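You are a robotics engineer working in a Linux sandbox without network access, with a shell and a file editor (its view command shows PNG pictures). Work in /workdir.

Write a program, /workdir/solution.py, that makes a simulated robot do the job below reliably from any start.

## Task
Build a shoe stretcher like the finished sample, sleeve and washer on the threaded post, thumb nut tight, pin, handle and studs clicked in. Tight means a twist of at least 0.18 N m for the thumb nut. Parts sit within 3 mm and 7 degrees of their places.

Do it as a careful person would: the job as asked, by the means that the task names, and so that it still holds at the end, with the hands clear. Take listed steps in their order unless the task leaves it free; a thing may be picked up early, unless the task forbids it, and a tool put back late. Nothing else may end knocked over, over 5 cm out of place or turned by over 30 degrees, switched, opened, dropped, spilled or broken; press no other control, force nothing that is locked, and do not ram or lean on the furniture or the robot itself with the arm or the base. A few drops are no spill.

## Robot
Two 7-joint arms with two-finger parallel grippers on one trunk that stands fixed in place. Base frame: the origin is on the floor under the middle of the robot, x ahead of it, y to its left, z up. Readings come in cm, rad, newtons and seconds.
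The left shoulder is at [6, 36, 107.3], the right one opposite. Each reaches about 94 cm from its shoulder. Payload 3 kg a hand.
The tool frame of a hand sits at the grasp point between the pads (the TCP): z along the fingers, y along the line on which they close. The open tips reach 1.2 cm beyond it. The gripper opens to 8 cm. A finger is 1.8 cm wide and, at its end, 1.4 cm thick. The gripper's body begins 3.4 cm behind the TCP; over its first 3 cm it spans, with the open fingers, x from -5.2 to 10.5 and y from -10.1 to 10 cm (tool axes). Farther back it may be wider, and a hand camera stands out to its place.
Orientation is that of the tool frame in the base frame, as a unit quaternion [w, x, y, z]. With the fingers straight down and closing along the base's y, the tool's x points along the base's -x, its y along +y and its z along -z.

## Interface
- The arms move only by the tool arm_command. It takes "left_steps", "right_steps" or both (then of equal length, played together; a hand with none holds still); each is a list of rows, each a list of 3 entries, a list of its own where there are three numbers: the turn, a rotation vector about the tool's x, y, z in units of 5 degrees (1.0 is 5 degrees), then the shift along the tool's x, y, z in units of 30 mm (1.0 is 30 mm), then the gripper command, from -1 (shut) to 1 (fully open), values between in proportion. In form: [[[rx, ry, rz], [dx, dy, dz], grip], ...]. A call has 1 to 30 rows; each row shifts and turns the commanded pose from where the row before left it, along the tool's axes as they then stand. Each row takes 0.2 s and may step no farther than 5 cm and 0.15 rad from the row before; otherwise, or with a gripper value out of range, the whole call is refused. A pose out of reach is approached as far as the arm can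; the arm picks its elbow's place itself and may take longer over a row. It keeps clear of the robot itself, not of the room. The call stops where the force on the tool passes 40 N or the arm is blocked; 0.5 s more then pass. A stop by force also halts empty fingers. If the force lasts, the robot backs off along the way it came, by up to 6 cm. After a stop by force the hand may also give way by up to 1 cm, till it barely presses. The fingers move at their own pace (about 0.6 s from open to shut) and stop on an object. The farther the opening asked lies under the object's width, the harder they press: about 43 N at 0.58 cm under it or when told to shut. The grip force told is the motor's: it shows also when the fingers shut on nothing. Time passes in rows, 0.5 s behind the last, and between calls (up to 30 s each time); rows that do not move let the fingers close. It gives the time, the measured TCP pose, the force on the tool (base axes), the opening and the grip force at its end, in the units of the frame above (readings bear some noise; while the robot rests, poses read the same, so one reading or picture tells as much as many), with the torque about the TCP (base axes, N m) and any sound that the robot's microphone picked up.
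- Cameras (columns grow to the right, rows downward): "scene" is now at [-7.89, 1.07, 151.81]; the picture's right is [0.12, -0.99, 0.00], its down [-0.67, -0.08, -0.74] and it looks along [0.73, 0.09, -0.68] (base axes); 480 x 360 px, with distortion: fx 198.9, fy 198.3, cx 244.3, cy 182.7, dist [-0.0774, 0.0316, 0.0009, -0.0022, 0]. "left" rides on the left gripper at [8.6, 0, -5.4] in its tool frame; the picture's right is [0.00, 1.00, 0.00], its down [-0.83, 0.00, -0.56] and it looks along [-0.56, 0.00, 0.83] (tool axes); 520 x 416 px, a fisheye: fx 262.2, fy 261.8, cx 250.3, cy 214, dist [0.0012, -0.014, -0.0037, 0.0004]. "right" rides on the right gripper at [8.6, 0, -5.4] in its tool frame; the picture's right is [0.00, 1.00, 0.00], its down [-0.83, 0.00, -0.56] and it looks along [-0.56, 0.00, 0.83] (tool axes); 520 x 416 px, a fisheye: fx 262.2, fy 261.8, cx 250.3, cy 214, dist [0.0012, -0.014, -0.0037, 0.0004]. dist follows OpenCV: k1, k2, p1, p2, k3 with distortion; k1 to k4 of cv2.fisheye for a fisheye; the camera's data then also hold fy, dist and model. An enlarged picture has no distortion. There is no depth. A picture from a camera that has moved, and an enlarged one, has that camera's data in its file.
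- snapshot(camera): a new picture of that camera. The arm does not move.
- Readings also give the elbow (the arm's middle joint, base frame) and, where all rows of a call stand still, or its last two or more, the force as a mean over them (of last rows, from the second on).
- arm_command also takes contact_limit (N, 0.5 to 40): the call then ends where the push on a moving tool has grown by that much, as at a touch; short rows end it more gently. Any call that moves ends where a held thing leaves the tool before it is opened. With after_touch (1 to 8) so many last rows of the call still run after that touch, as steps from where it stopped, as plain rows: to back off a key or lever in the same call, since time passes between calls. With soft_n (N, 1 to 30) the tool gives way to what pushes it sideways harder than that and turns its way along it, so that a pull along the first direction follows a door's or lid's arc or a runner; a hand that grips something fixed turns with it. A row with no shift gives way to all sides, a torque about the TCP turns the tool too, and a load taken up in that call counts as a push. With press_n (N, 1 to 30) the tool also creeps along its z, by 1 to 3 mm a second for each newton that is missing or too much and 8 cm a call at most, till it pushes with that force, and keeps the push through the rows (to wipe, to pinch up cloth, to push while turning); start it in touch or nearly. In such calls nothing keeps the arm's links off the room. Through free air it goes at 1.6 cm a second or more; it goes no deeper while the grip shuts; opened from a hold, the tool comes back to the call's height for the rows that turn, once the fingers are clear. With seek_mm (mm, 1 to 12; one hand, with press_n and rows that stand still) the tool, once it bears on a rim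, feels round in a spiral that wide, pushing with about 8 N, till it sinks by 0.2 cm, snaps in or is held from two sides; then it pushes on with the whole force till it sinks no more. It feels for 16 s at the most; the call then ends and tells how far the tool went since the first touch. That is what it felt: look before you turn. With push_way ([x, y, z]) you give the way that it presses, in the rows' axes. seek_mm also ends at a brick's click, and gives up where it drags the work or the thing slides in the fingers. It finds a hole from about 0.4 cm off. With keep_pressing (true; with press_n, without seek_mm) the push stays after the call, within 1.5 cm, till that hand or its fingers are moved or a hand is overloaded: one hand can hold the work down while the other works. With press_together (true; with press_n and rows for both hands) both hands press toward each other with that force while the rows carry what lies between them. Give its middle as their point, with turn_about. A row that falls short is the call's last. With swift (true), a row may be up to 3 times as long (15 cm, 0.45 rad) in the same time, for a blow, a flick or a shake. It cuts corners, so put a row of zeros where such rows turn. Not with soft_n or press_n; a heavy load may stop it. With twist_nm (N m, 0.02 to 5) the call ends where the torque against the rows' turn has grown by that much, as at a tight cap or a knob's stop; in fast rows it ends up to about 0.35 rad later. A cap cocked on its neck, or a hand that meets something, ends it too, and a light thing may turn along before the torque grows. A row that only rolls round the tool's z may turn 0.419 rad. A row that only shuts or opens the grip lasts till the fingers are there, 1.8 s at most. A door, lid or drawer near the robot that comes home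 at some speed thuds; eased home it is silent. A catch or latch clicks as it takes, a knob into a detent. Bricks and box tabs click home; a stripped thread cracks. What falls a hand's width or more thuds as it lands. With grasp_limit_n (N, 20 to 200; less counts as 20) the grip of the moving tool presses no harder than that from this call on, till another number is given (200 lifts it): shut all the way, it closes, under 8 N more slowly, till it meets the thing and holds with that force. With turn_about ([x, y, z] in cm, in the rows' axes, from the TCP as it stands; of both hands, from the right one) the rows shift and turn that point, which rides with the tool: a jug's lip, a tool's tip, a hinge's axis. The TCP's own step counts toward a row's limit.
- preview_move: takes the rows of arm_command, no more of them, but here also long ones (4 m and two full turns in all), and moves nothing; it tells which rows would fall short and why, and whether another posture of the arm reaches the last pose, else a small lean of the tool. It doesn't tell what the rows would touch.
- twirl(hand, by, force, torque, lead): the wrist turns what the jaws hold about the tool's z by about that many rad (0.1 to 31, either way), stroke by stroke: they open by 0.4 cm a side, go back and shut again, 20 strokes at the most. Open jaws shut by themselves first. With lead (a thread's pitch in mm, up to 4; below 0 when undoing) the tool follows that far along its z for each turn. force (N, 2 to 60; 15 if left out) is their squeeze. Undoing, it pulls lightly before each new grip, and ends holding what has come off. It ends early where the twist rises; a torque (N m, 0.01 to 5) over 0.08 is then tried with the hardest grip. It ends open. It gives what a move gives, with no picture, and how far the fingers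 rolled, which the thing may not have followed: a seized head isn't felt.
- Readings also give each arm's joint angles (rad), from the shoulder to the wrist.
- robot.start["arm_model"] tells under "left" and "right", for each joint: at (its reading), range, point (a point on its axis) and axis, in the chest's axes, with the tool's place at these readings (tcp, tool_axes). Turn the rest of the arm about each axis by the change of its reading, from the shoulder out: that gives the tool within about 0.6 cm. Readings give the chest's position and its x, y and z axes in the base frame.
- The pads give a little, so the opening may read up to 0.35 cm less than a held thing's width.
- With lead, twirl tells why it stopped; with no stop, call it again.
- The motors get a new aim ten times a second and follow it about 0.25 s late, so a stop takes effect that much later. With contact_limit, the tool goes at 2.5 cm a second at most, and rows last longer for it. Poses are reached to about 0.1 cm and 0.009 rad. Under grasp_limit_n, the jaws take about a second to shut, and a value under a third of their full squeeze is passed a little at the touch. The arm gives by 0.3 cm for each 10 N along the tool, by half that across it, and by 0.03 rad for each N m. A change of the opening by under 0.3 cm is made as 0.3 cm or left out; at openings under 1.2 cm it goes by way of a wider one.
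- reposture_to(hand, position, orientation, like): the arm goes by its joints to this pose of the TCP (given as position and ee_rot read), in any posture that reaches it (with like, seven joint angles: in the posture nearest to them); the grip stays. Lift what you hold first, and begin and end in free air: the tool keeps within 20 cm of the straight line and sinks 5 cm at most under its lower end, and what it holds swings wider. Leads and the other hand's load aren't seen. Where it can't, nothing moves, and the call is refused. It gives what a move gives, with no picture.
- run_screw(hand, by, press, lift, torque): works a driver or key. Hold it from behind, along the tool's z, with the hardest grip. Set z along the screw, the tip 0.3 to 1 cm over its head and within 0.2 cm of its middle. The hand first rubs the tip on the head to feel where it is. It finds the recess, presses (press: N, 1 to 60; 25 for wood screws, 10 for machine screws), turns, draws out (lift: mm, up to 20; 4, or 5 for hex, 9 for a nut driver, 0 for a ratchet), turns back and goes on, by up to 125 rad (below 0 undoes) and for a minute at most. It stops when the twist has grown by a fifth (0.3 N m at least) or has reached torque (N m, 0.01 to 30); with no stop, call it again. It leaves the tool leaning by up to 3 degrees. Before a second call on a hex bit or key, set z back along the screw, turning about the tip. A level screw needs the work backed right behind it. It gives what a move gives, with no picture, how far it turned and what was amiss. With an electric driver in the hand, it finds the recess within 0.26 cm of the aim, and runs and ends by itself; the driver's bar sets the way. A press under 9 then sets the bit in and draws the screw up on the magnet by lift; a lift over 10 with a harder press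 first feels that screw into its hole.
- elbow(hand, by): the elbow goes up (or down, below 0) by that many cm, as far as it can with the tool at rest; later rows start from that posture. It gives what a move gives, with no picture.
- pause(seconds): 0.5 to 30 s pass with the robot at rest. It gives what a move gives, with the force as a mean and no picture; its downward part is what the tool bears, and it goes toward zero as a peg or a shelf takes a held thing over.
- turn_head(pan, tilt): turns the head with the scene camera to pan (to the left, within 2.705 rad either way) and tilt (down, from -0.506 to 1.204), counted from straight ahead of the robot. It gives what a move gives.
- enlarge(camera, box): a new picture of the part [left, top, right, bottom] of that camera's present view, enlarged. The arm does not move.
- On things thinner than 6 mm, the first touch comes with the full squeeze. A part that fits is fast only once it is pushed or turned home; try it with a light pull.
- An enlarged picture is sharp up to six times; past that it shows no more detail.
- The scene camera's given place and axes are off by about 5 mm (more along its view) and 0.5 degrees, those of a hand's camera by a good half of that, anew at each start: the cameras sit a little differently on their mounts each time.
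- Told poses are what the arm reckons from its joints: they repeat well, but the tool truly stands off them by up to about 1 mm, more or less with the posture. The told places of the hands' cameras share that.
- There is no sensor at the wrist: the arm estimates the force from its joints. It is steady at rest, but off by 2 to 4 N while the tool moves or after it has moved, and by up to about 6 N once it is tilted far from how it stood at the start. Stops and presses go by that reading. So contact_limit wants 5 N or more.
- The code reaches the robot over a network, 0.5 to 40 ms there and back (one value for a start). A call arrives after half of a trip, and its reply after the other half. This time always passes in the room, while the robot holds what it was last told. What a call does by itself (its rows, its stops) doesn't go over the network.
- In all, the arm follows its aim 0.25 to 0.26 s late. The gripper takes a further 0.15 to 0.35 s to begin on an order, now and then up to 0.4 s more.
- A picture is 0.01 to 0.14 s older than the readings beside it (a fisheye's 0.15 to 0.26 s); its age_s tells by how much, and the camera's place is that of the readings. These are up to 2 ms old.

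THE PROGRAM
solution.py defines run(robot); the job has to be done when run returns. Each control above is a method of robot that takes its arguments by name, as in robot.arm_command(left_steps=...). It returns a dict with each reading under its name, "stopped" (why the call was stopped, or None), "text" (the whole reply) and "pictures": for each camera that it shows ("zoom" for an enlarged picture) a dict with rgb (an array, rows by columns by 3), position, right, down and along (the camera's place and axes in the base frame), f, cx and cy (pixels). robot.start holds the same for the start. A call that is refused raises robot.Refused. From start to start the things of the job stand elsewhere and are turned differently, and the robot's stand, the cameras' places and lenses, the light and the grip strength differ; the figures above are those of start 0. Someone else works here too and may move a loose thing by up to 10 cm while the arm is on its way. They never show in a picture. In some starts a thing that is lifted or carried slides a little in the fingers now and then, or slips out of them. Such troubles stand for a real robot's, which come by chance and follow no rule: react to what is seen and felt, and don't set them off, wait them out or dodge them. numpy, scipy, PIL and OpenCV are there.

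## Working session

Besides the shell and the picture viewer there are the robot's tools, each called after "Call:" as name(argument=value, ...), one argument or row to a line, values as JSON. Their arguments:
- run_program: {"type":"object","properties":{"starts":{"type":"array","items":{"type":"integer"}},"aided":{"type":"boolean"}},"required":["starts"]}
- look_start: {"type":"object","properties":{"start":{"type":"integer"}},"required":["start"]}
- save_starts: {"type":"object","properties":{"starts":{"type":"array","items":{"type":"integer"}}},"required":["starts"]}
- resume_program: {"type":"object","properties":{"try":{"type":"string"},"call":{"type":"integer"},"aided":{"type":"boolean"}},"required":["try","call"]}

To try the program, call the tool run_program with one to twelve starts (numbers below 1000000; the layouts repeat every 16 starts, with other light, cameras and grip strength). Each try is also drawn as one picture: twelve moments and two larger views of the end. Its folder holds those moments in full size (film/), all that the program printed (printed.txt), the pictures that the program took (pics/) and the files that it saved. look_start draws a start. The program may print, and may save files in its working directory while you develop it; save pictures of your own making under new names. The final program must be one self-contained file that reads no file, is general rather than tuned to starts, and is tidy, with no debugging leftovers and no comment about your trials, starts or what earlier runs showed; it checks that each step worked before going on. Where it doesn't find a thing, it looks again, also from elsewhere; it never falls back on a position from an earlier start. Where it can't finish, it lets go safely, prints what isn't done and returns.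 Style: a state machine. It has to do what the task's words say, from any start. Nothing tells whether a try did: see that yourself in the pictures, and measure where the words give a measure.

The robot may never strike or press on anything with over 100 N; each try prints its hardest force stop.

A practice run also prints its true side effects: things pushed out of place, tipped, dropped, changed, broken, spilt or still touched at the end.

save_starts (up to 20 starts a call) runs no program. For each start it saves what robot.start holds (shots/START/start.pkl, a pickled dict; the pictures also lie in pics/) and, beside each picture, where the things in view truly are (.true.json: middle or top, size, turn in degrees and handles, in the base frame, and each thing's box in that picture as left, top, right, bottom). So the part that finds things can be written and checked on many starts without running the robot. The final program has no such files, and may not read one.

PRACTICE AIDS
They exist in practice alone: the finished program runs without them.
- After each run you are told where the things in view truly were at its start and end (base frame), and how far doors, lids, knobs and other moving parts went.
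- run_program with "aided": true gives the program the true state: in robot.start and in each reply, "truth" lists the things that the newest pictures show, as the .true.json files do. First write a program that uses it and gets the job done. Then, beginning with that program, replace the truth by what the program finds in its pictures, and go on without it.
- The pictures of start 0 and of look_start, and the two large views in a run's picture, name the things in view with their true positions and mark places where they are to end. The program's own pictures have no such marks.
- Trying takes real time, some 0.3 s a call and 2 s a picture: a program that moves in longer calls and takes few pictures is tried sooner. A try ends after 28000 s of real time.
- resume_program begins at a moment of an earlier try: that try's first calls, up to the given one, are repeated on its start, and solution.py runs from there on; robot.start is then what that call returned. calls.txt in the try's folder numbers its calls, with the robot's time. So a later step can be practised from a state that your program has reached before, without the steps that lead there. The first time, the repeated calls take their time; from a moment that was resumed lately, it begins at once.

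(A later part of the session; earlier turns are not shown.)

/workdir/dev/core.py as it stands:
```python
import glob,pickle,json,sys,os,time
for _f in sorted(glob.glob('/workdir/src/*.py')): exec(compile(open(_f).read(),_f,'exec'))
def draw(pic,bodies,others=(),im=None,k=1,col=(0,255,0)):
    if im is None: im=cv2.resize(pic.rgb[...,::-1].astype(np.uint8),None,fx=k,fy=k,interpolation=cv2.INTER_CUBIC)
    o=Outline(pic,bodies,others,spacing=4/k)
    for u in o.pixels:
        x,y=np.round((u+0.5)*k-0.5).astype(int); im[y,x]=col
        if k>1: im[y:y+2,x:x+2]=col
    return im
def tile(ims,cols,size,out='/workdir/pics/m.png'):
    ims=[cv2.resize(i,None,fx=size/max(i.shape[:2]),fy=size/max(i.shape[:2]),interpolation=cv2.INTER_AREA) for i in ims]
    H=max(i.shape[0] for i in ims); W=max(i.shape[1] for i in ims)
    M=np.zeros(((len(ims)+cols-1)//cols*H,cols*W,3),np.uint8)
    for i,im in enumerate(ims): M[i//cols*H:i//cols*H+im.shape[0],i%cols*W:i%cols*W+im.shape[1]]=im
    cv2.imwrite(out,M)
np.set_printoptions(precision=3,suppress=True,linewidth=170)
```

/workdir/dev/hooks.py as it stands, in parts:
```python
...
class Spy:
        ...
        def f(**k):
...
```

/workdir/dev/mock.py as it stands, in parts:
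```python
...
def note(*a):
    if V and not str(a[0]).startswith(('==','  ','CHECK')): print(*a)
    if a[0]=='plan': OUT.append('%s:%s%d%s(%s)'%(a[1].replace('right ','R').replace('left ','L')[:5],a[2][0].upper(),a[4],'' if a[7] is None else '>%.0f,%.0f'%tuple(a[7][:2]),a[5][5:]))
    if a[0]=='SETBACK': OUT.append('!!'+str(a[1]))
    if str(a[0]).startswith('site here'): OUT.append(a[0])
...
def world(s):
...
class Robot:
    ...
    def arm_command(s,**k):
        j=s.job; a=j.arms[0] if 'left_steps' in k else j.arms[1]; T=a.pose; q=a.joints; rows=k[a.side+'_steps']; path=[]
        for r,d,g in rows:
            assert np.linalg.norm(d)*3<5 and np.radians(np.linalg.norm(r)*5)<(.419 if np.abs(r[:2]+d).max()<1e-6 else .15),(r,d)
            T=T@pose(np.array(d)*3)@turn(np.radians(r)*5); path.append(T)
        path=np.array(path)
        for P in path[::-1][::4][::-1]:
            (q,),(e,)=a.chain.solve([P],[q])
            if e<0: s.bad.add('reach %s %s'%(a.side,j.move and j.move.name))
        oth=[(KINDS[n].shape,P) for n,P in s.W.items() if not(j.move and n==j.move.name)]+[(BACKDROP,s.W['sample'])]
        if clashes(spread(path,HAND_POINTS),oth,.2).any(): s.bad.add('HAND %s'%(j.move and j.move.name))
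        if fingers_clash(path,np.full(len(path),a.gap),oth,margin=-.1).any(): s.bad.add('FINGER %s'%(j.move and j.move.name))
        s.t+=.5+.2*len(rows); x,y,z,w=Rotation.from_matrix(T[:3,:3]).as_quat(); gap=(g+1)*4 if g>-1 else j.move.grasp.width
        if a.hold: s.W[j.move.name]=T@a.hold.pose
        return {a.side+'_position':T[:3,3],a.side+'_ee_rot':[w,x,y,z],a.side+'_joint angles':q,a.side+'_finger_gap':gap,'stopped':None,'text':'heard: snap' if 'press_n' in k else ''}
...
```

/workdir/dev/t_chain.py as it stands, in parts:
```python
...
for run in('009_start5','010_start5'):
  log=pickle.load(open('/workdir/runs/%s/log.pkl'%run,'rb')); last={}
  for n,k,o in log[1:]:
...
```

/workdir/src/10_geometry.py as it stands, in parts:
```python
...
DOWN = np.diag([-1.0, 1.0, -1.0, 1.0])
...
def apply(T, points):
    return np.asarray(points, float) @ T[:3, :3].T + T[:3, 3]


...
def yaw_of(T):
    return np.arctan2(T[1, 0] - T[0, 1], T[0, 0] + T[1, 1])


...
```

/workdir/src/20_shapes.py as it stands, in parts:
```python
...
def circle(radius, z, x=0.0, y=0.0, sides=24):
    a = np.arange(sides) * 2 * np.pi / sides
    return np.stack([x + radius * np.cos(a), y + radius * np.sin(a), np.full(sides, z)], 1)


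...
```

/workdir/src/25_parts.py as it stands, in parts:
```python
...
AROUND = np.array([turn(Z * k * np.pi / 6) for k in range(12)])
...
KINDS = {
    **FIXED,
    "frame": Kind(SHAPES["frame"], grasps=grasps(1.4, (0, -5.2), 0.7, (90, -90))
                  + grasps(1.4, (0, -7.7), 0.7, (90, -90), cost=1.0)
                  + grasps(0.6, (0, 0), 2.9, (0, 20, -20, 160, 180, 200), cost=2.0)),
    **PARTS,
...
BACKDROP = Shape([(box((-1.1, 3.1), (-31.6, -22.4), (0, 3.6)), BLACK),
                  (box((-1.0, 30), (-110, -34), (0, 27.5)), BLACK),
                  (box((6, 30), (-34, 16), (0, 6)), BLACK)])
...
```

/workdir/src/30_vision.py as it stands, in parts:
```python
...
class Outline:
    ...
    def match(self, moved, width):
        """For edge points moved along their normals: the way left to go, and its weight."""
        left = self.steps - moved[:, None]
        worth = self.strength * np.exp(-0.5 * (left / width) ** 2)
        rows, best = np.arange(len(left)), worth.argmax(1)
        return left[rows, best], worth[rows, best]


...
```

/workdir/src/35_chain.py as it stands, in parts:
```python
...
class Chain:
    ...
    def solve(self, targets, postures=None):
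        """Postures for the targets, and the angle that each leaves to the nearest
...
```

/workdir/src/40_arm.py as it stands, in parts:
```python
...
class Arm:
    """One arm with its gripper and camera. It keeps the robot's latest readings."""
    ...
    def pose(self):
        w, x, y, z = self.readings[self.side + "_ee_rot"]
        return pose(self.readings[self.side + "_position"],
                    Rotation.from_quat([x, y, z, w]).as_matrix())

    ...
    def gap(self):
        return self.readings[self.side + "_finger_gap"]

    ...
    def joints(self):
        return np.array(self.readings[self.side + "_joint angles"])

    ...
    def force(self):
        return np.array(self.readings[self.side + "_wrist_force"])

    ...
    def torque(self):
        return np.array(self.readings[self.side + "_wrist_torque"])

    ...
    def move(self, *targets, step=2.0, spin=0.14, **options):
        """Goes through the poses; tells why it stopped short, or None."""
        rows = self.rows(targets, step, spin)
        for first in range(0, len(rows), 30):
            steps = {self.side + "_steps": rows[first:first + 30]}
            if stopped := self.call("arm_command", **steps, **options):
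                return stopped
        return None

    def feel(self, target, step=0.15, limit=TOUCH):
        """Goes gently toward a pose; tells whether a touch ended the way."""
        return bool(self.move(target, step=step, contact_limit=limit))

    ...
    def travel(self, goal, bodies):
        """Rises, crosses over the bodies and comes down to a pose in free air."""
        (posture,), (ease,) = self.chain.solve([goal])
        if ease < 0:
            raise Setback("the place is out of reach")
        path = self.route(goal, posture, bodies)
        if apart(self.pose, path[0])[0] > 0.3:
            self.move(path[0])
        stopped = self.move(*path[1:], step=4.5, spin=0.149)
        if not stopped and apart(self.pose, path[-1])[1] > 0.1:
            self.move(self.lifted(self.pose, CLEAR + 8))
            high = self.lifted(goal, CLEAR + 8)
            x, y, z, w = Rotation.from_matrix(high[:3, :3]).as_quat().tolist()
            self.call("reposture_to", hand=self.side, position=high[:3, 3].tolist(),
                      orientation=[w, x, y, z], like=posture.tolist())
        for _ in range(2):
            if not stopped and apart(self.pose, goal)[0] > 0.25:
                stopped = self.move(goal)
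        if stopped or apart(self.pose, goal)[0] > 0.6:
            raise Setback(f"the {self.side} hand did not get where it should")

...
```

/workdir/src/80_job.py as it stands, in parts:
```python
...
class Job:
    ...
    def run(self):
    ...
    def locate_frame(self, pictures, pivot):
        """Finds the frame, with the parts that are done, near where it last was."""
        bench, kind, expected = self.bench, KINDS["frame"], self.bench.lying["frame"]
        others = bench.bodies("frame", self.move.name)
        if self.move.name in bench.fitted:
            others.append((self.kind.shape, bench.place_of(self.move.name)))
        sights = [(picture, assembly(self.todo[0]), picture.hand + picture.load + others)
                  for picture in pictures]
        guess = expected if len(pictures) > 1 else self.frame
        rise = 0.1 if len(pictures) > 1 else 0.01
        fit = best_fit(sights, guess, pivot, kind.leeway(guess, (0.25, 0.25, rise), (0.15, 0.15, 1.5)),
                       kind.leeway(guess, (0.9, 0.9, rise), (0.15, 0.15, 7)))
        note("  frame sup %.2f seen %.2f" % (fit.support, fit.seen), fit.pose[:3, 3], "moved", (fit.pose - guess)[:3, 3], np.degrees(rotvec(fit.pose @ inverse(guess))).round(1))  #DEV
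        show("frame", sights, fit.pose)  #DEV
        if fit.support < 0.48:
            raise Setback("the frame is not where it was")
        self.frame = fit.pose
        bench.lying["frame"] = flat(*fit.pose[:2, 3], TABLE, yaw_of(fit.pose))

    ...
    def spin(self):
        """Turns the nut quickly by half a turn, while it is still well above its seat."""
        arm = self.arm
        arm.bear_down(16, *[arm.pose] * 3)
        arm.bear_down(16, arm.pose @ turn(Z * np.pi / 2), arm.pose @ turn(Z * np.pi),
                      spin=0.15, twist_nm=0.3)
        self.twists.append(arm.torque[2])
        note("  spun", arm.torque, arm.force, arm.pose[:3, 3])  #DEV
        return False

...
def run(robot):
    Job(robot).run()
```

```bash
cd /workdir && sed -n '/^NAMES/,/^class Robot/p' dev/mock.py | head -n -1 > dev/worlds.py && cat > /tmp/t.py <<'E'
exec(open('/workdir/dev/core.py').read()); exec(open('/workdir/dev/worlds.py').read())
class R: pass
for s in range(16):
    W=world(s); st=pickle.load(open('/workdir/shots/%d/start.pkl'%s,'rb')); arms=[Arm(R,a,dict(st)) for a in('left','right')]
    F=W['frame']; out=[]
    for a in arms:
        T=np.array([pose(F[:3,3]+Z*5.3)@A@DOWN for A in AROUND]); q,e=a.chain.solve(T)
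        out.append('%s d%.0f ease %.2f'%(a.side[0],np.linalg.norm((F[:3,3]-a.chain.shoulder)[:2]),np.sort(e)[-7]))
    E=apply(F,(0,-16.5,0)); S=W['sample'][:3,3]
    print(s,'post',F[:2,3].round(0),'yaw %4.0f'%np.degrees(yaw_of(F)),*out,'| post-sample',(F[:2,3]-S[:2]).round(0),'rail end-sample',(E-S)[:2].round(0),'peg',(W['peg block'][:2,3]-S[:2]).round(0))
E
python3 /tmp/t.py; grep -v "==" runs/021_start1/notes.txt | cut -c1-150 | grep -B7 -A3 "SETBACK" | grep -v found
```

```text
0 post [75.  5.] yaw  177 l d76 ease 0.70 r d80 ease 0.16 | post-sample [-11. -25.] rail end-sample [-10.  -8.] peg [-24. -21.]
1 post [72. -1.] yaw   -6 l d76 ease 0.71 r d75 ease 0.77 | post-sample [-14. -10.] rail end-sample [-16. -27.] peg [-24. -22.]
2 post [66.  6.] yaw    7 l d67 ease 0.62 r d73 ease 0.78 | post-sample [-15. -14.] rail end-sample [-13. -30.] peg [-22. -21.]
3 post [77. -6.] yaw    4 l d83 ease -1.00 r d77 ease 0.57 | post-sample [ -9. -20.] rail end-sample [ -8. -37.] peg [-23. -20.]
4 post [69. -5.] yaw    4 l d76 ease 0.71 r d70 ease 0.69 | post-sample [-12. -20.] rail end-sample [-11. -36.] peg [-23. -19.]
5 post [45. 16.] yaw   -3 l d44 ease 0.21 r d65 ease 0.58 | post-sample [-16. -13.] rail end-sample [-17. -30.] peg [-24. -22.]
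6 post [83.  3.] yaw   -3 l d84 ease -1.00 r d86 ease -1.00 | post-sample [ -8. -16.] rail end-sample [ -9. -33.] peg [-24. -18.]
7 post [77. 10.] yaw   -4 l d76 ease 0.68 r d85 ease -1.00 | post-sample [ -9. -10.] rail end-sample [-10. -26.] peg [-23. -21.]
8 post [78.  2.] yaw   10 l d79 ease 0.35 r d81 ease -1.00 | post-sample [-13. -12.] rail end-sample [-10. -28.] peg [-21. -18.]
9 post [79.  2.] yaw    0 l d80 ease 0.07 r d82 ease -1.00 | post-sample [-12. -18.] rail end-sample [-12. -34.] peg [-24. -16.]
10 post [55. -2.] yaw    6 l d62 ease 0.52 r d60 ease 0.47 | post-sample [-16. -11.] rail end-sample [-14. -28.] peg [-24. -21.]
11 post [62. 13.] yaw    1 l d61 ease 0.48 r d75 ease 0.77 | post-sample [ -9. -16.] rail end-sample [ -9. -33.] peg [-25. -20.]
12 post [62. -3.] yaw    0 l d68 ease 0.64 r d65 ease 0.57 | post-sample [-14. -22.] rail end-sample [-14. -39.] peg [-22. -17.]
13 post [75. 10.] yaw   -6 l d74 ease 0.79 r d83 ease -1.00 | post-sample [-11. -10.] rail end-sample [-12. -26.] peg [-22. -21.]
14 post [60. 12.] yaw    4 l d59 ease 0.45 r d72 ease 0.75 | post-sample [-16. -17.] rail end-sample [-15. -34.] peg [-24. -12.]
15 post [62.  2.] yaw   -3 l d65 ease 0.57 r d67 ease 0.63 | post-sample [ -9. -12.] rail end-sample [-10. -29.] peg [-23. -22.]
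[158 172s]   see left toe sup 0.89 seen 0.97 [72.08 -1.05 76.31] moved [-0.    0.08 -0.02] [ 0.1  0.3 -0.4]
[158 172s] CHECK left toe left -0.02 askew 0.5 True
[158 172s] plan bridge right grasp 0 cost 0.2 to None
[164 178s]   see bridge sup 0.74 seen 1.00 [ 68.11 -34.66  77.23] moved [-0.02  0.01  0.03] [ 0.1 -0.2 -0. ]
[166 182s]   > stopped in row 1 (right hand): the force on the tool passed its limit at 40 N (the readings are from after the stop)
[166 182s]   closed, off [ 0.02  0.05 -0.03] gap 1.72 of 1.8 35.0
[168 183s]   in hand sup 0.95 seen 0.90 moved [ 0.07  0.06 -0.  ] [-0.1  0.2  0.5] gap 1.93
[169 185s] SETBACK the part left the fingers
--
[585 704s]   > stopped in row 14 (right hand): touch
[589 708s]   see heel sup 0.92 seen 1.00 [ 71.95 -42.62  76.01] moved [0.07 0.01 0.01] [ 0.1 -0.  -0.5]
[589 708s] plan heel right grasp 21 cost 2.2 to None
[595 715s]   see heel sup 0.73 seen 1.00 [ 71.96 -42.64  76.01] moved [ 0.01 -0.03  0.01] [-0.2 -0.   0. ]
[597 719s]   closed, off [ 0.05  0.   -0.02] gap 4.94 of 5.0 35.3
[599 720s]   in hand sup 0.92 seen 0.86 moved [0.01 0.   0.01] [-0.1 -0.1  0.1] gap 4.94
[605 728s]   > stopped in row 3 (right hand): the force on the tool passed its limit at 40 N (the readings are from after the stop)
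[605 728s] SETBACK the right hand did not get where it should
[610 733s]   in hand sup 0.96 seen 0.87 moved [ 0.01 -0.01 -0.06] [ 0.2 -0.4  0. ] gap 4.96
```

```bash
cd /workdir && cat > dev/calls.py <<'E'
"""calls.py run from to"""
import pickle,sys,numpy as np
from scipy.spatial.transform import Rotation
L=pickle.load(open('/workdir/runs/%s/log.pkl'%sys.argv[1],'rb'))
for i in range(int(sys.argv[2]),min(int(sys.argv[3])+1,len(L))):
    n,k,o=L[i]
    if n not in('arm_command','reposture_to','twirl'): continue
    s=k.get('hand') or('left' if 'left_steps' in k else 'right')
    if isinstance(o,str): print(i,n,o); continue
    d=n
    if n=='arm_command':
        r=np.array([x[0]+x[1]+[x[2]] for x in k[s+'_steps']]); d='%s%d r%s d%s g%.1f'%(s[0],len(r),(r[:,:3].sum(0)*5).round().astype(int).tolist(),(r[:,3:6].sum(0)*3).round(2).tolist(),r[-1,6]*4+4)
    w,x,y,z=o[s+'_ee_rot']; R=Rotation.from_quat([x,y,z,w]).as_matrix()
    print(i,d.replace(', ',','),''.join('%s%g '%(a[0],b) for a,b in k.items() if a in('press_n','contact_limit','twist_nm','soft_n')),o[s+'_position'],'yaw %.0f tilt %.0f'%(np.degrees(np.arctan2(-R[0,1],R[1,1])),np.degrees(np.arccos(-R[2,2]))),'F',o[s+'_wrist_force'],'gap',o[s+'_finger_gap'],*(['q',np.round(o[s+'_joint angles'],1).tolist()] if '-q' in sys.argv else []),*(['T',o[s+'_wrist_torque']] if '-t' in sys.argv else []),(o['stopped'] or '')[:25])
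E
python3 dev/calls.py 021_start1 161 170; echo; python3 dev/calls.py 021_start1 600 606 -q; grep "plan\|SETB\|site here" runs/021_start1/notes.txt | tail -22 | cut -c1-110; echo; grep "plan\|SETB\|site here\|40 N\|44 N" runs/021_start5/notes.txt | tail -22 | cut -c1-110
```

```text
162 r2 r[0,0,0] d[5.99,-0.92,4.42] g3.2  [68.08, -34.67, 79.48] yaw 81 tilt 0 F [-0.7, 0.1, -0.6] gap 3.17 
165 r8 r[0,0,0] d[-0.01,-0.02,1.17] g3.2 c8  [68.13, -34.66, 78.46] yaw 80 tilt 0 F [-2.0, 0.2, 3.0] gap 3.19 
166 r1 r[0,0,0] d[0.0,0.0,0.0] g0.0  [68.16, -34.65, 78.47] yaw 80 tilt 0 F [-1.6, 0.7, 0.5] gap 1.72 stopped in row 1 (right h
169 r2 r[0,0,0] d[-0.0,-0.01,-2.3] g0.0  [68.14, -34.66, 80.74] yaw 80 tilt 0 F [-1.1, 0.3, -1.6] gap 0.0 
170 r1 r[0,0,0] d[0.0,0.0,0.0] g1.5  [68.14, -34.66, 80.73] yaw 80 tilt 0 F [-1.1, 0.4, -1.5] gap 1.49 

600 r3 r[0,0,0] d[2.54,-0.02,-4.31] g0.0  [71.98, -42.49, 84.9] yaw 90 tilt 30 F [-0.4, 0.3, -2.7] gap 4.94 q [0.0, 0.7, -0.0, 1.7, -0.7, 0.9, -1.1] 
601 r11 r[31,0,-53] d[-26.42,-5.27,-17.33] g0.0  [61.96, -10.52, 86.7] yaw 150 tilt 31 F [-0.9, -0.5, -1.0] gap 4.94 q [0.3, 0.4, 0.2, 2.1, -1.1, 0.6, -1.2] 
604 r3 r[0,0,0] d[2.89,7.87,3.8] g0.0  [61.88, -19.43, 84.87] yaw 151 tilt 30 F [-1.4, -0.1, -1.0] gap 4.94 q [0.2, 0.4, 0.1, 2.2, -1.2, 0.4, -1.2] 
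605 r3 r[0,0,0] d[-2.28,0.07,4.02] g0.0  [62.08, -19.45, 82.01] yaw 151 tilt 31 F [-0.8, -0.4, 4.0] gap 4.96 q [0.2, 0.5, 0.1, 2.2, -1.3, 0.4, -1.1] stopped in row 3 (right h
606 r2 r[0,0,0] d[1.47,-0.0,-2.45] g0.0  [62.04, -19.49, 84.76] yaw 151 tilt 31 F [-1.4, 0.1, -2.2] gap 4.96 q [0.2, 0.4, 0.1, 2.2, -1.3, 0.4, -1.2] 
[51 23s] plan sleeve left grasp 0 cost 0.0 to None
[79 71s] plan right toe left grasp 0 cost 0.2 to None
[105 102s] plan left toe right grasp 6 cost 4.7 to [ 73.92 -34.47  76.  ]
[130 141s] plan left toe right grasp 13 cost 2.6 to None
[158 172s] plan bridge right grasp 0 cost 0.2 to None
[169 185s] SETBACK the part left the fingers
[196 199s] plan bridge right grasp 0 cost 0.2 to None
[225 244s] plan washer right grasp 0 cost 0.2 to None
[255 278s] plan nut right grasp 0 cost 0.2 to None
[548 654s] plan heel right grasp 20 cost 5.6 to [ 71.89 -42.63  76.  ]
[569 680s] plan heel right grasp 0 cost 2.3 to [ 71.89 -42.63  76.  ]
[589 708s] plan heel right grasp 21 cost 2.2 to None
[605 728s] SETBACK the right hand did not get where it should
[644 751s] site here 307.0
[644 751s] plan frame right grasp 0 cost 0.1 to [71.99  3.34 76.  ]
[667 796s] plan heel right grasp 0 cost 0.1 to None
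[694 832s] plan pin right grasp 0 cost 0.0 to None
[722 862s] plan handle right grasp 12 cost 6.3 to [ 75.19 -30.12  76.8 ]
[745 890s] plan handle right grasp 7 cost 6.0 to None
[770 923s] plan handle right grasp 0 cost 0.2 to None
[791 949s] plan right stud left grasp 0 cost 0.6 to None
[824 993s] plan left stud left grasp 0 cost 0.5 to None

[55 26s] site here 19.4
[55 26s] plan sleeve left grasp 1 cost 0.6 to None
[82 73s] plan right toe left grasp 1 cost 0.6 to None
[111 107s] plan left toe right grasp 13 cost 4.5 to None
[143 150s] plan bridge left grasp 0 cost 1.9 to None
[172 190s] plan washer left grasp 1 cost 1.0 to None
[200 217s] plan nut left grasp 0 cost 1.5 to None
[452 530s] site here 17.5
[452 530s] SETBACK there is no way to put the heel on
[485 546s] plan heel right grasp 13 cost 2.2 to None
[504 578s]   > stopped in row 2 (right hand): the force on the tool passed its limit at 44 N (the readings are
[504 578s] SETBACK the right hand did not get where it should
[539 601s] plan heel right grasp 13 cost 2.2 to None
[557 626s]   > stopped in row 3 (right hand): the force on the tool passed its limit at 40 N (the readings are
[557 626s] SETBACK the right hand did not get where it should
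[591 649s] plan heel right grasp 13 cost 2.2 to None
[598 662s] SETBACK the heel is not where it was expected
[615 671s] plan heel right grasp 15 cost 2.5 to None
[633 700s] SETBACK the right hand did not get where it should
[671 723s] plan heel right grasp 15 cost 2.5 to None
[688 754s]   > stopped in row 3 (right hand): the force on the tool passed its limit at 40 N (the readings are
[688 754s] SETBACK the right hand did not get where it should
```

```bash
cd /workdir && cat > dev/top.py <<'E'
def top(W,title='',extra=(),k=6):
    S=W['sample'][:3,3]; im=np.full((38*k,88*k,3),60,np.uint8)
    px=lambda p:np.stack([(S[1]+21-p[:,1])*k,(S[0]+6-p[:,0])*k],1).round().astype(np.int32)
    col=[(110,170,220),(40,200,220),(40,40,220),(220,120,40),(190,190,190),(15,15,15)]
    for sh,T in [(BACKDROP,W['sample'])]+sorted([(KINDS[n].shape,T) for n,T in W.items()],key=lambda b:b[1][2,3]):
        for c,_,m in sh.solids: cv2.fillConvexPoly(im,cv2.convexHull(px(apply(T,c))),col[m])
    for y,c in((36,(0,255,0)),(-36,(255,0,255))): cv2.circle(im,px(np.array([[6,y]]))[0].tolist(),80*k,c,1)
    for p in extra:
        for u in px(p): cv2.circle(im,u.tolist(),0,(255,255,0),1)
    cv2.putText(im,title,(3,14),0,.5,(255,255,255),1); return im
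E
cat > /tmp/t.py <<'E'
for f in('core','worlds','top'): exec(open('/workdir/dev/%s.py'%f).read())
tile([top(world(s),str(s)) for s in range(16)],3,528)
E
python3 /tmp/t.py
```

```text
(no output)
```

View /workdir/pics/m.png

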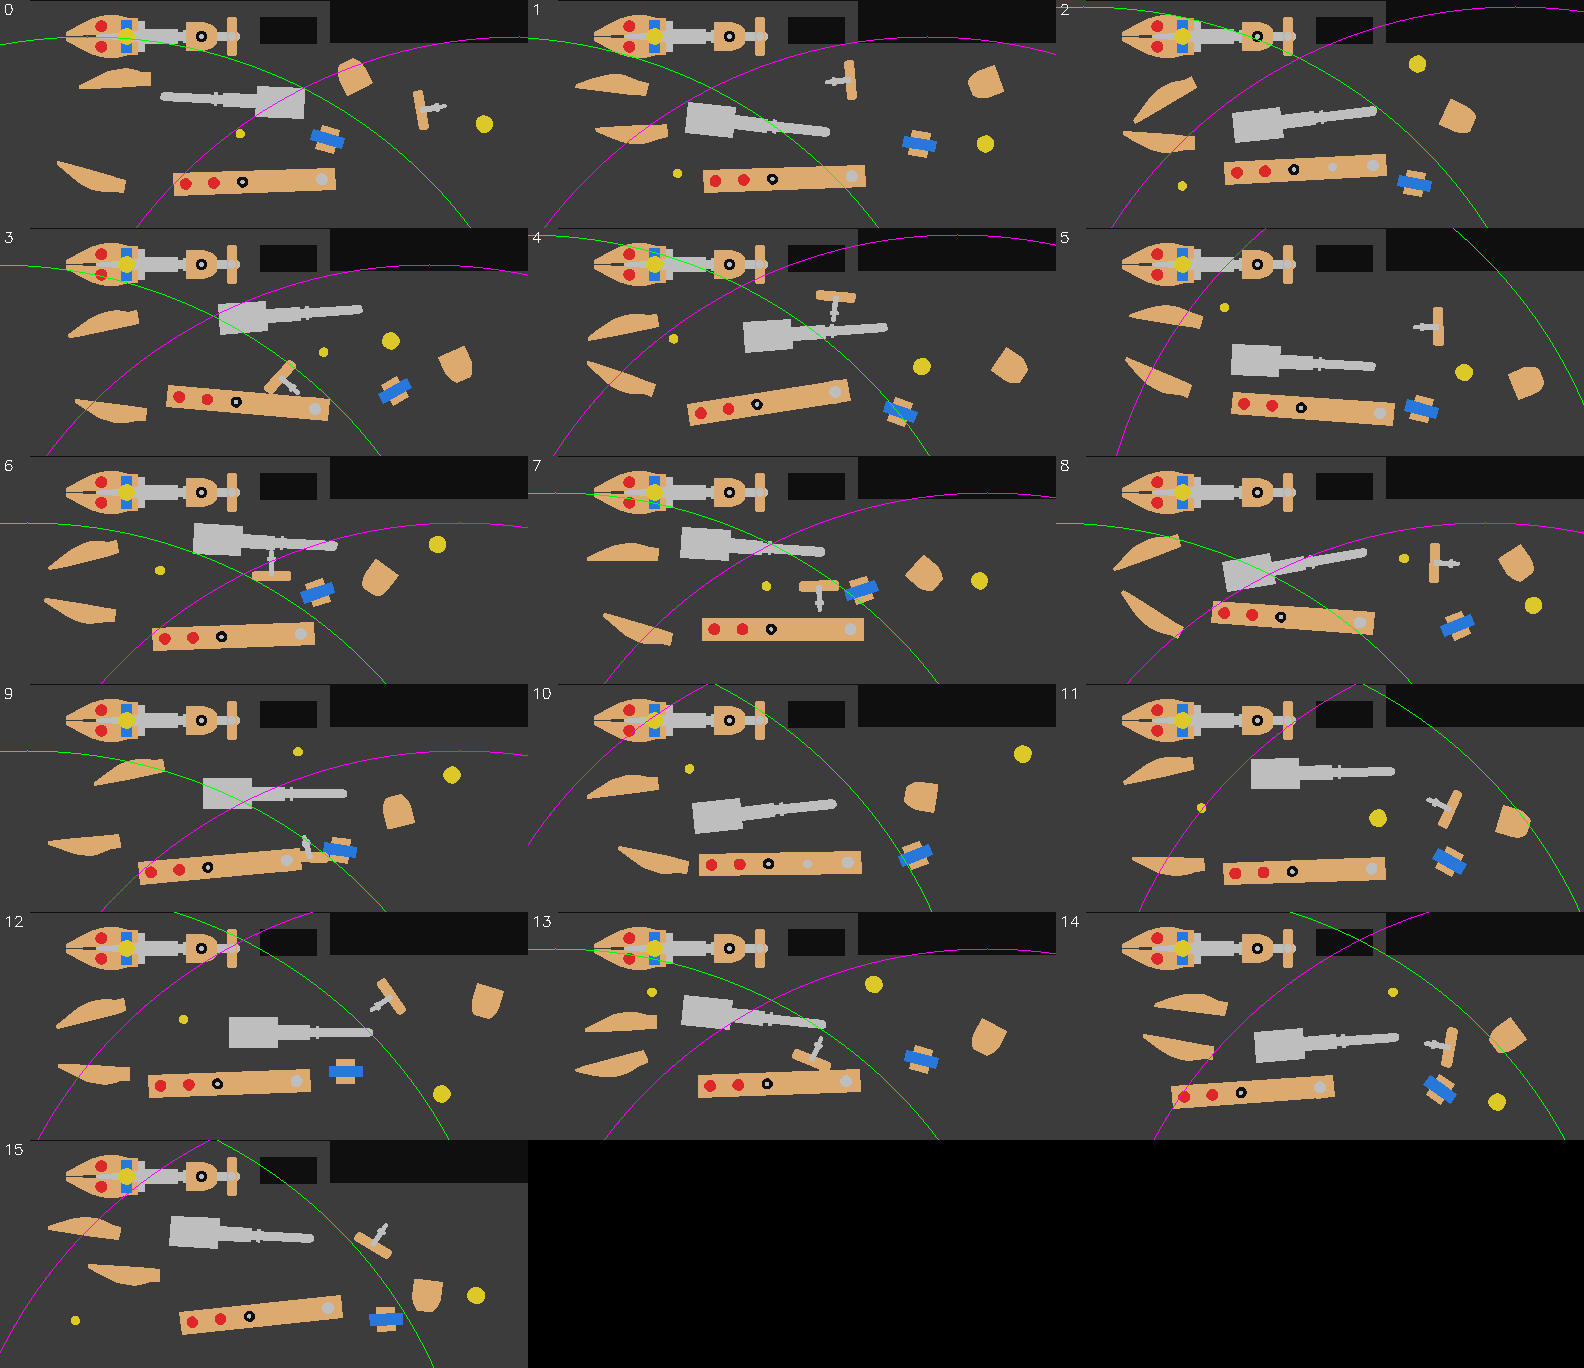

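```bash
cd /workdir && cat > dev/brief.py <<'E'
"""brief.py run... : one line a move"""
import sys,re
for r in sys.argv[1:]:
    print('---',r); line=''
    for l in open('/workdir/runs/%s/notes.txt'%r):
        m=re.match(r'\[(\d+) (\d+)s\] +(.*)',l)
        if not m: print(l.rstrip()); continue
        n,t,x=m.groups(); f=re.findall(r'-?\d+\.?\d*',x)
        if x.startswith('plan'):
            print(line); line='%s %ss %s'%(n,t,re.sub(r' grasp | cost ',':',x[5:]).replace(' to None','').replace(' left:',' L').replace(' right:',' R')); line=re.sub(r' to \[ *(\S+) +(\S+).*',lambda m:'>%.0f,%.0f'%(float(m[1]),float(m[2])),line)
        elif x.startswith('see'): line+=' s%s'%f[0][1:]
        elif x.startswith('frame sup'): line+=' f%s'%f[0][1:]
        elif x.startswith('in hand'): line+=' h%s'%f[0][1:]+('!' if max(abs(float(v)) for v in f[2:5])>.2 else '')
        elif x.startswith(('down','slid')): line+=' D%s'%f[2 if x[0]=='d' else 1]
        elif x.startswith('pressed'): line+=' P%s'%f[0]
        elif x.startswith('wide'): line+=' W'
        elif x.startswith('twist'): line+=' T%s'%f[0]
        elif x.startswith('CHECK'): line+=' => %s/%s'%(f[0],f[1])
        elif x.startswith('SETBACK'): line+=' !!'+x[8:]+'@'+n
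        elif 'passed its limit' in x: line+=' FORCE@'+n
        elif 'heard' in x: line+=' ('+x.split('heard: ')[1][:20]+')'
        elif x.startswith('real'): line+=' | %ss '%t+x
    print(line)
E
python3 dev/brief.py 021_start1 021_start5 021_start7 021_start8 | cut -c1-140 | grep -v "heel R1[35]"; grep -h "twirl" runs/010*/calls.txt | cut -c1-200 | head -5; grep -h -i -A2 "twirl" runs/010*/notes.txt | cut -c1-250 | head
```

```text
--- 021_start1

51 23s sleeve L0:0.0 s.00 h.00 f.92 h.98 D0.09 f.91 s.88 => 0.03/0.0
79 71s right toe L0:0.2 s.94 h.97 f.80 h.97 D0.05 f.81 s.94 => 0.05/0.4
105 102s left toe R6:4.7>74,-34 s.95 h.90 h.87 s.94
130 141s left toe R13:2.6 s.72 h.92 f.67 h.90 D0.02 f.68 s.89 => -0.02/0.5
158 172s bridge R0:0.2 s.74 FORCE@166 h.95 !!the part left the fingers@169
196 199s bridge R0:0.2 s.89 h.94 f.70 h.92 D0.14 f.84 s.97 => 0.11/0.2
225 244s washer R0:0.2 s.95 h.92 f.82 h.83 D0.46 f.83 s.75 => 0.10/0.5
255 278s nut R0:0.2 s.99 h.95 f.73 h.00 D0.6 f.74 s.98 f.70 s.98 f.68 s.99 f.70 s.99 f.70 s.00 f.71 s.99 f.72 s.00 f.70 s.00 f.72 s.00 f.72 
548 654s heel R20:5.6>72,-43 s.90 h.99 h.93 s.97
569 680s heel R0:2.3>72,-43 s.95 h.85 h.87 s.92
589 708s heel R21:2.2 s.73 h.92 FORCE@605 !!the right hand did not get where it should@605 h.96
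644 751s frame R0:0.1>72,3 s.82 h.85 h.89 s.80
667 796s heel R0:0.1 s.91 h.86 f.82 h.86 D0.17 f.95 s.96 => -0.01/0.3
694 832s pin R0:0.0 s.67 h.75 f.68 h.87 D1. (snap) P16 f.85 s.83 => -0.02/0.6
722 862s handle R12:6.3>75,-30 s.90 h.92 h.86 s.96
745 890s handle R7:6.0 s.93 h.00 f.74 h.99 D0.12
770 923s handle R0:0.2 f.66 s.96 h.92 D0.1 P16 (snap) P25 f.74 s.96 => 0.05/0.7
791 949s right stud L0:0.6 s.72 h.00 f.78 h.00 D0.08 (snap) P16 f.79 s.97 => -0.04/0.2
824 993s left stud L0:0.5 s.88 h.00 f.77 h.96 D0.11 (snap) P16 f.79 s.98 => 0.00/0.3 | 1038s real 1440 s, cpu 110 s
--- 021_start5

55 26s sleeve L1:0.6 s.90 h.96 f.83 h.99 D0.07 f.95 s.91 => 0.04/0.1
82 73s right toe L1:0.6 s.98 h.96 f.86 h.95 D0.06 f.74 s.99 => 0.06/0.6
111 107s left toe R13:4.5 s.93 h.84 f.75 h.87 D0.02 f.65 s.92 => -0.07/0.4
143 150s bridge L0:1.9 s.93 h.88 f.78 h.90 D0.16 f.80 s.98 => 0.14/0.3
172 190s washer L1:1.0 s.64 h.98 f.67 h.85 D0.37 f.69 s.92 => 0.13/0.2
200 217s nut L0:1.5 s.72 h.00 f.72 h.99 D1.14 h.98 D0.63 f.70 s.99 f.73 s.00 f.76 s.00 f.74 s.99 f.74 s.00 f.74 s.00 f.70 s.00 f.70 s.99 f.7
--- 021_start7

61 25s sleeve L0:0.0 s.97 h.00 f.93 h.98 D0. f.96 s.85 => 0.02/0.2
90 80s right toe L0:0.2 s.97 h.97 f.79 h.94 D0.09 f.88 s.99 => 0.05/0.3
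118 112s left toe L12:2.7 s.97 h.95 f.80 h.96 D-0.03 f.87 s.94 => -0.00/0.5
146 143s handle L6:8.5>66,24 s.86 h.89 h.92 s.88
172 176s bridge L2:1.4 s.97 h.97 f.72 h.94 D0.17 f.83 s.95 => 0.11/0.8
204 210s washer L0:0.5 s.81 h.92 f.73 h.82 D0.39 f.84 W s.93 => 0.12/0.3
229 239s nut R0:2.0>64,16 s.81 h.97 h.88 s.00
255 275s nut L0:0.6 s.00 h.00 !!the part left the fingers@270
292 310s nut L0:0.2 s.00 h.99 f.68 h.00 D0.62 f.70 s.98 f.71 s.97 f.71 s.99 f.72 s.94 f.70 s.99 f.70 s.98 f.68 s.99 f.72 s.00 f.68 s.97 f.67
--- 021_start8

47 25s sleeve R1:0.8 s.99 h.99 f.88 h.98 D0.02 f.90 s.89 => -0.00/0.2
76 77s right toe L0:0.6 s.97 h.97 f.86 h.94 D0.09 f.91 s.97 => 0.04/0.6
106 120s left toe L12:2.7 s.98 h.97 f.78 h.94 D0.01 f.88 s.00 => 0.00/0.8
132 151s bridge R4:2.0 s.70 h.96 f.72 h.95 D0.04 f.71 s.78 => 0.07/0.7
162 194s washer R1:0.8 s.70 h.96 f.61 h.82 D0.27 f.74 s.89 => 0.04/0.5
190 230s nut R1:2.5>70,17 s.91 h.00 h.00 s.98
213 266s nut L0:0.6 s.99 h.00 f.64 h.99 D0.64 f.67 s.98 f.71 s.97 f.73 s.97 f.76 s.98 f.77 s.97 f.77 s.96 f.75 s.95 f.77 s.96 f.76 s.99 f.77
```

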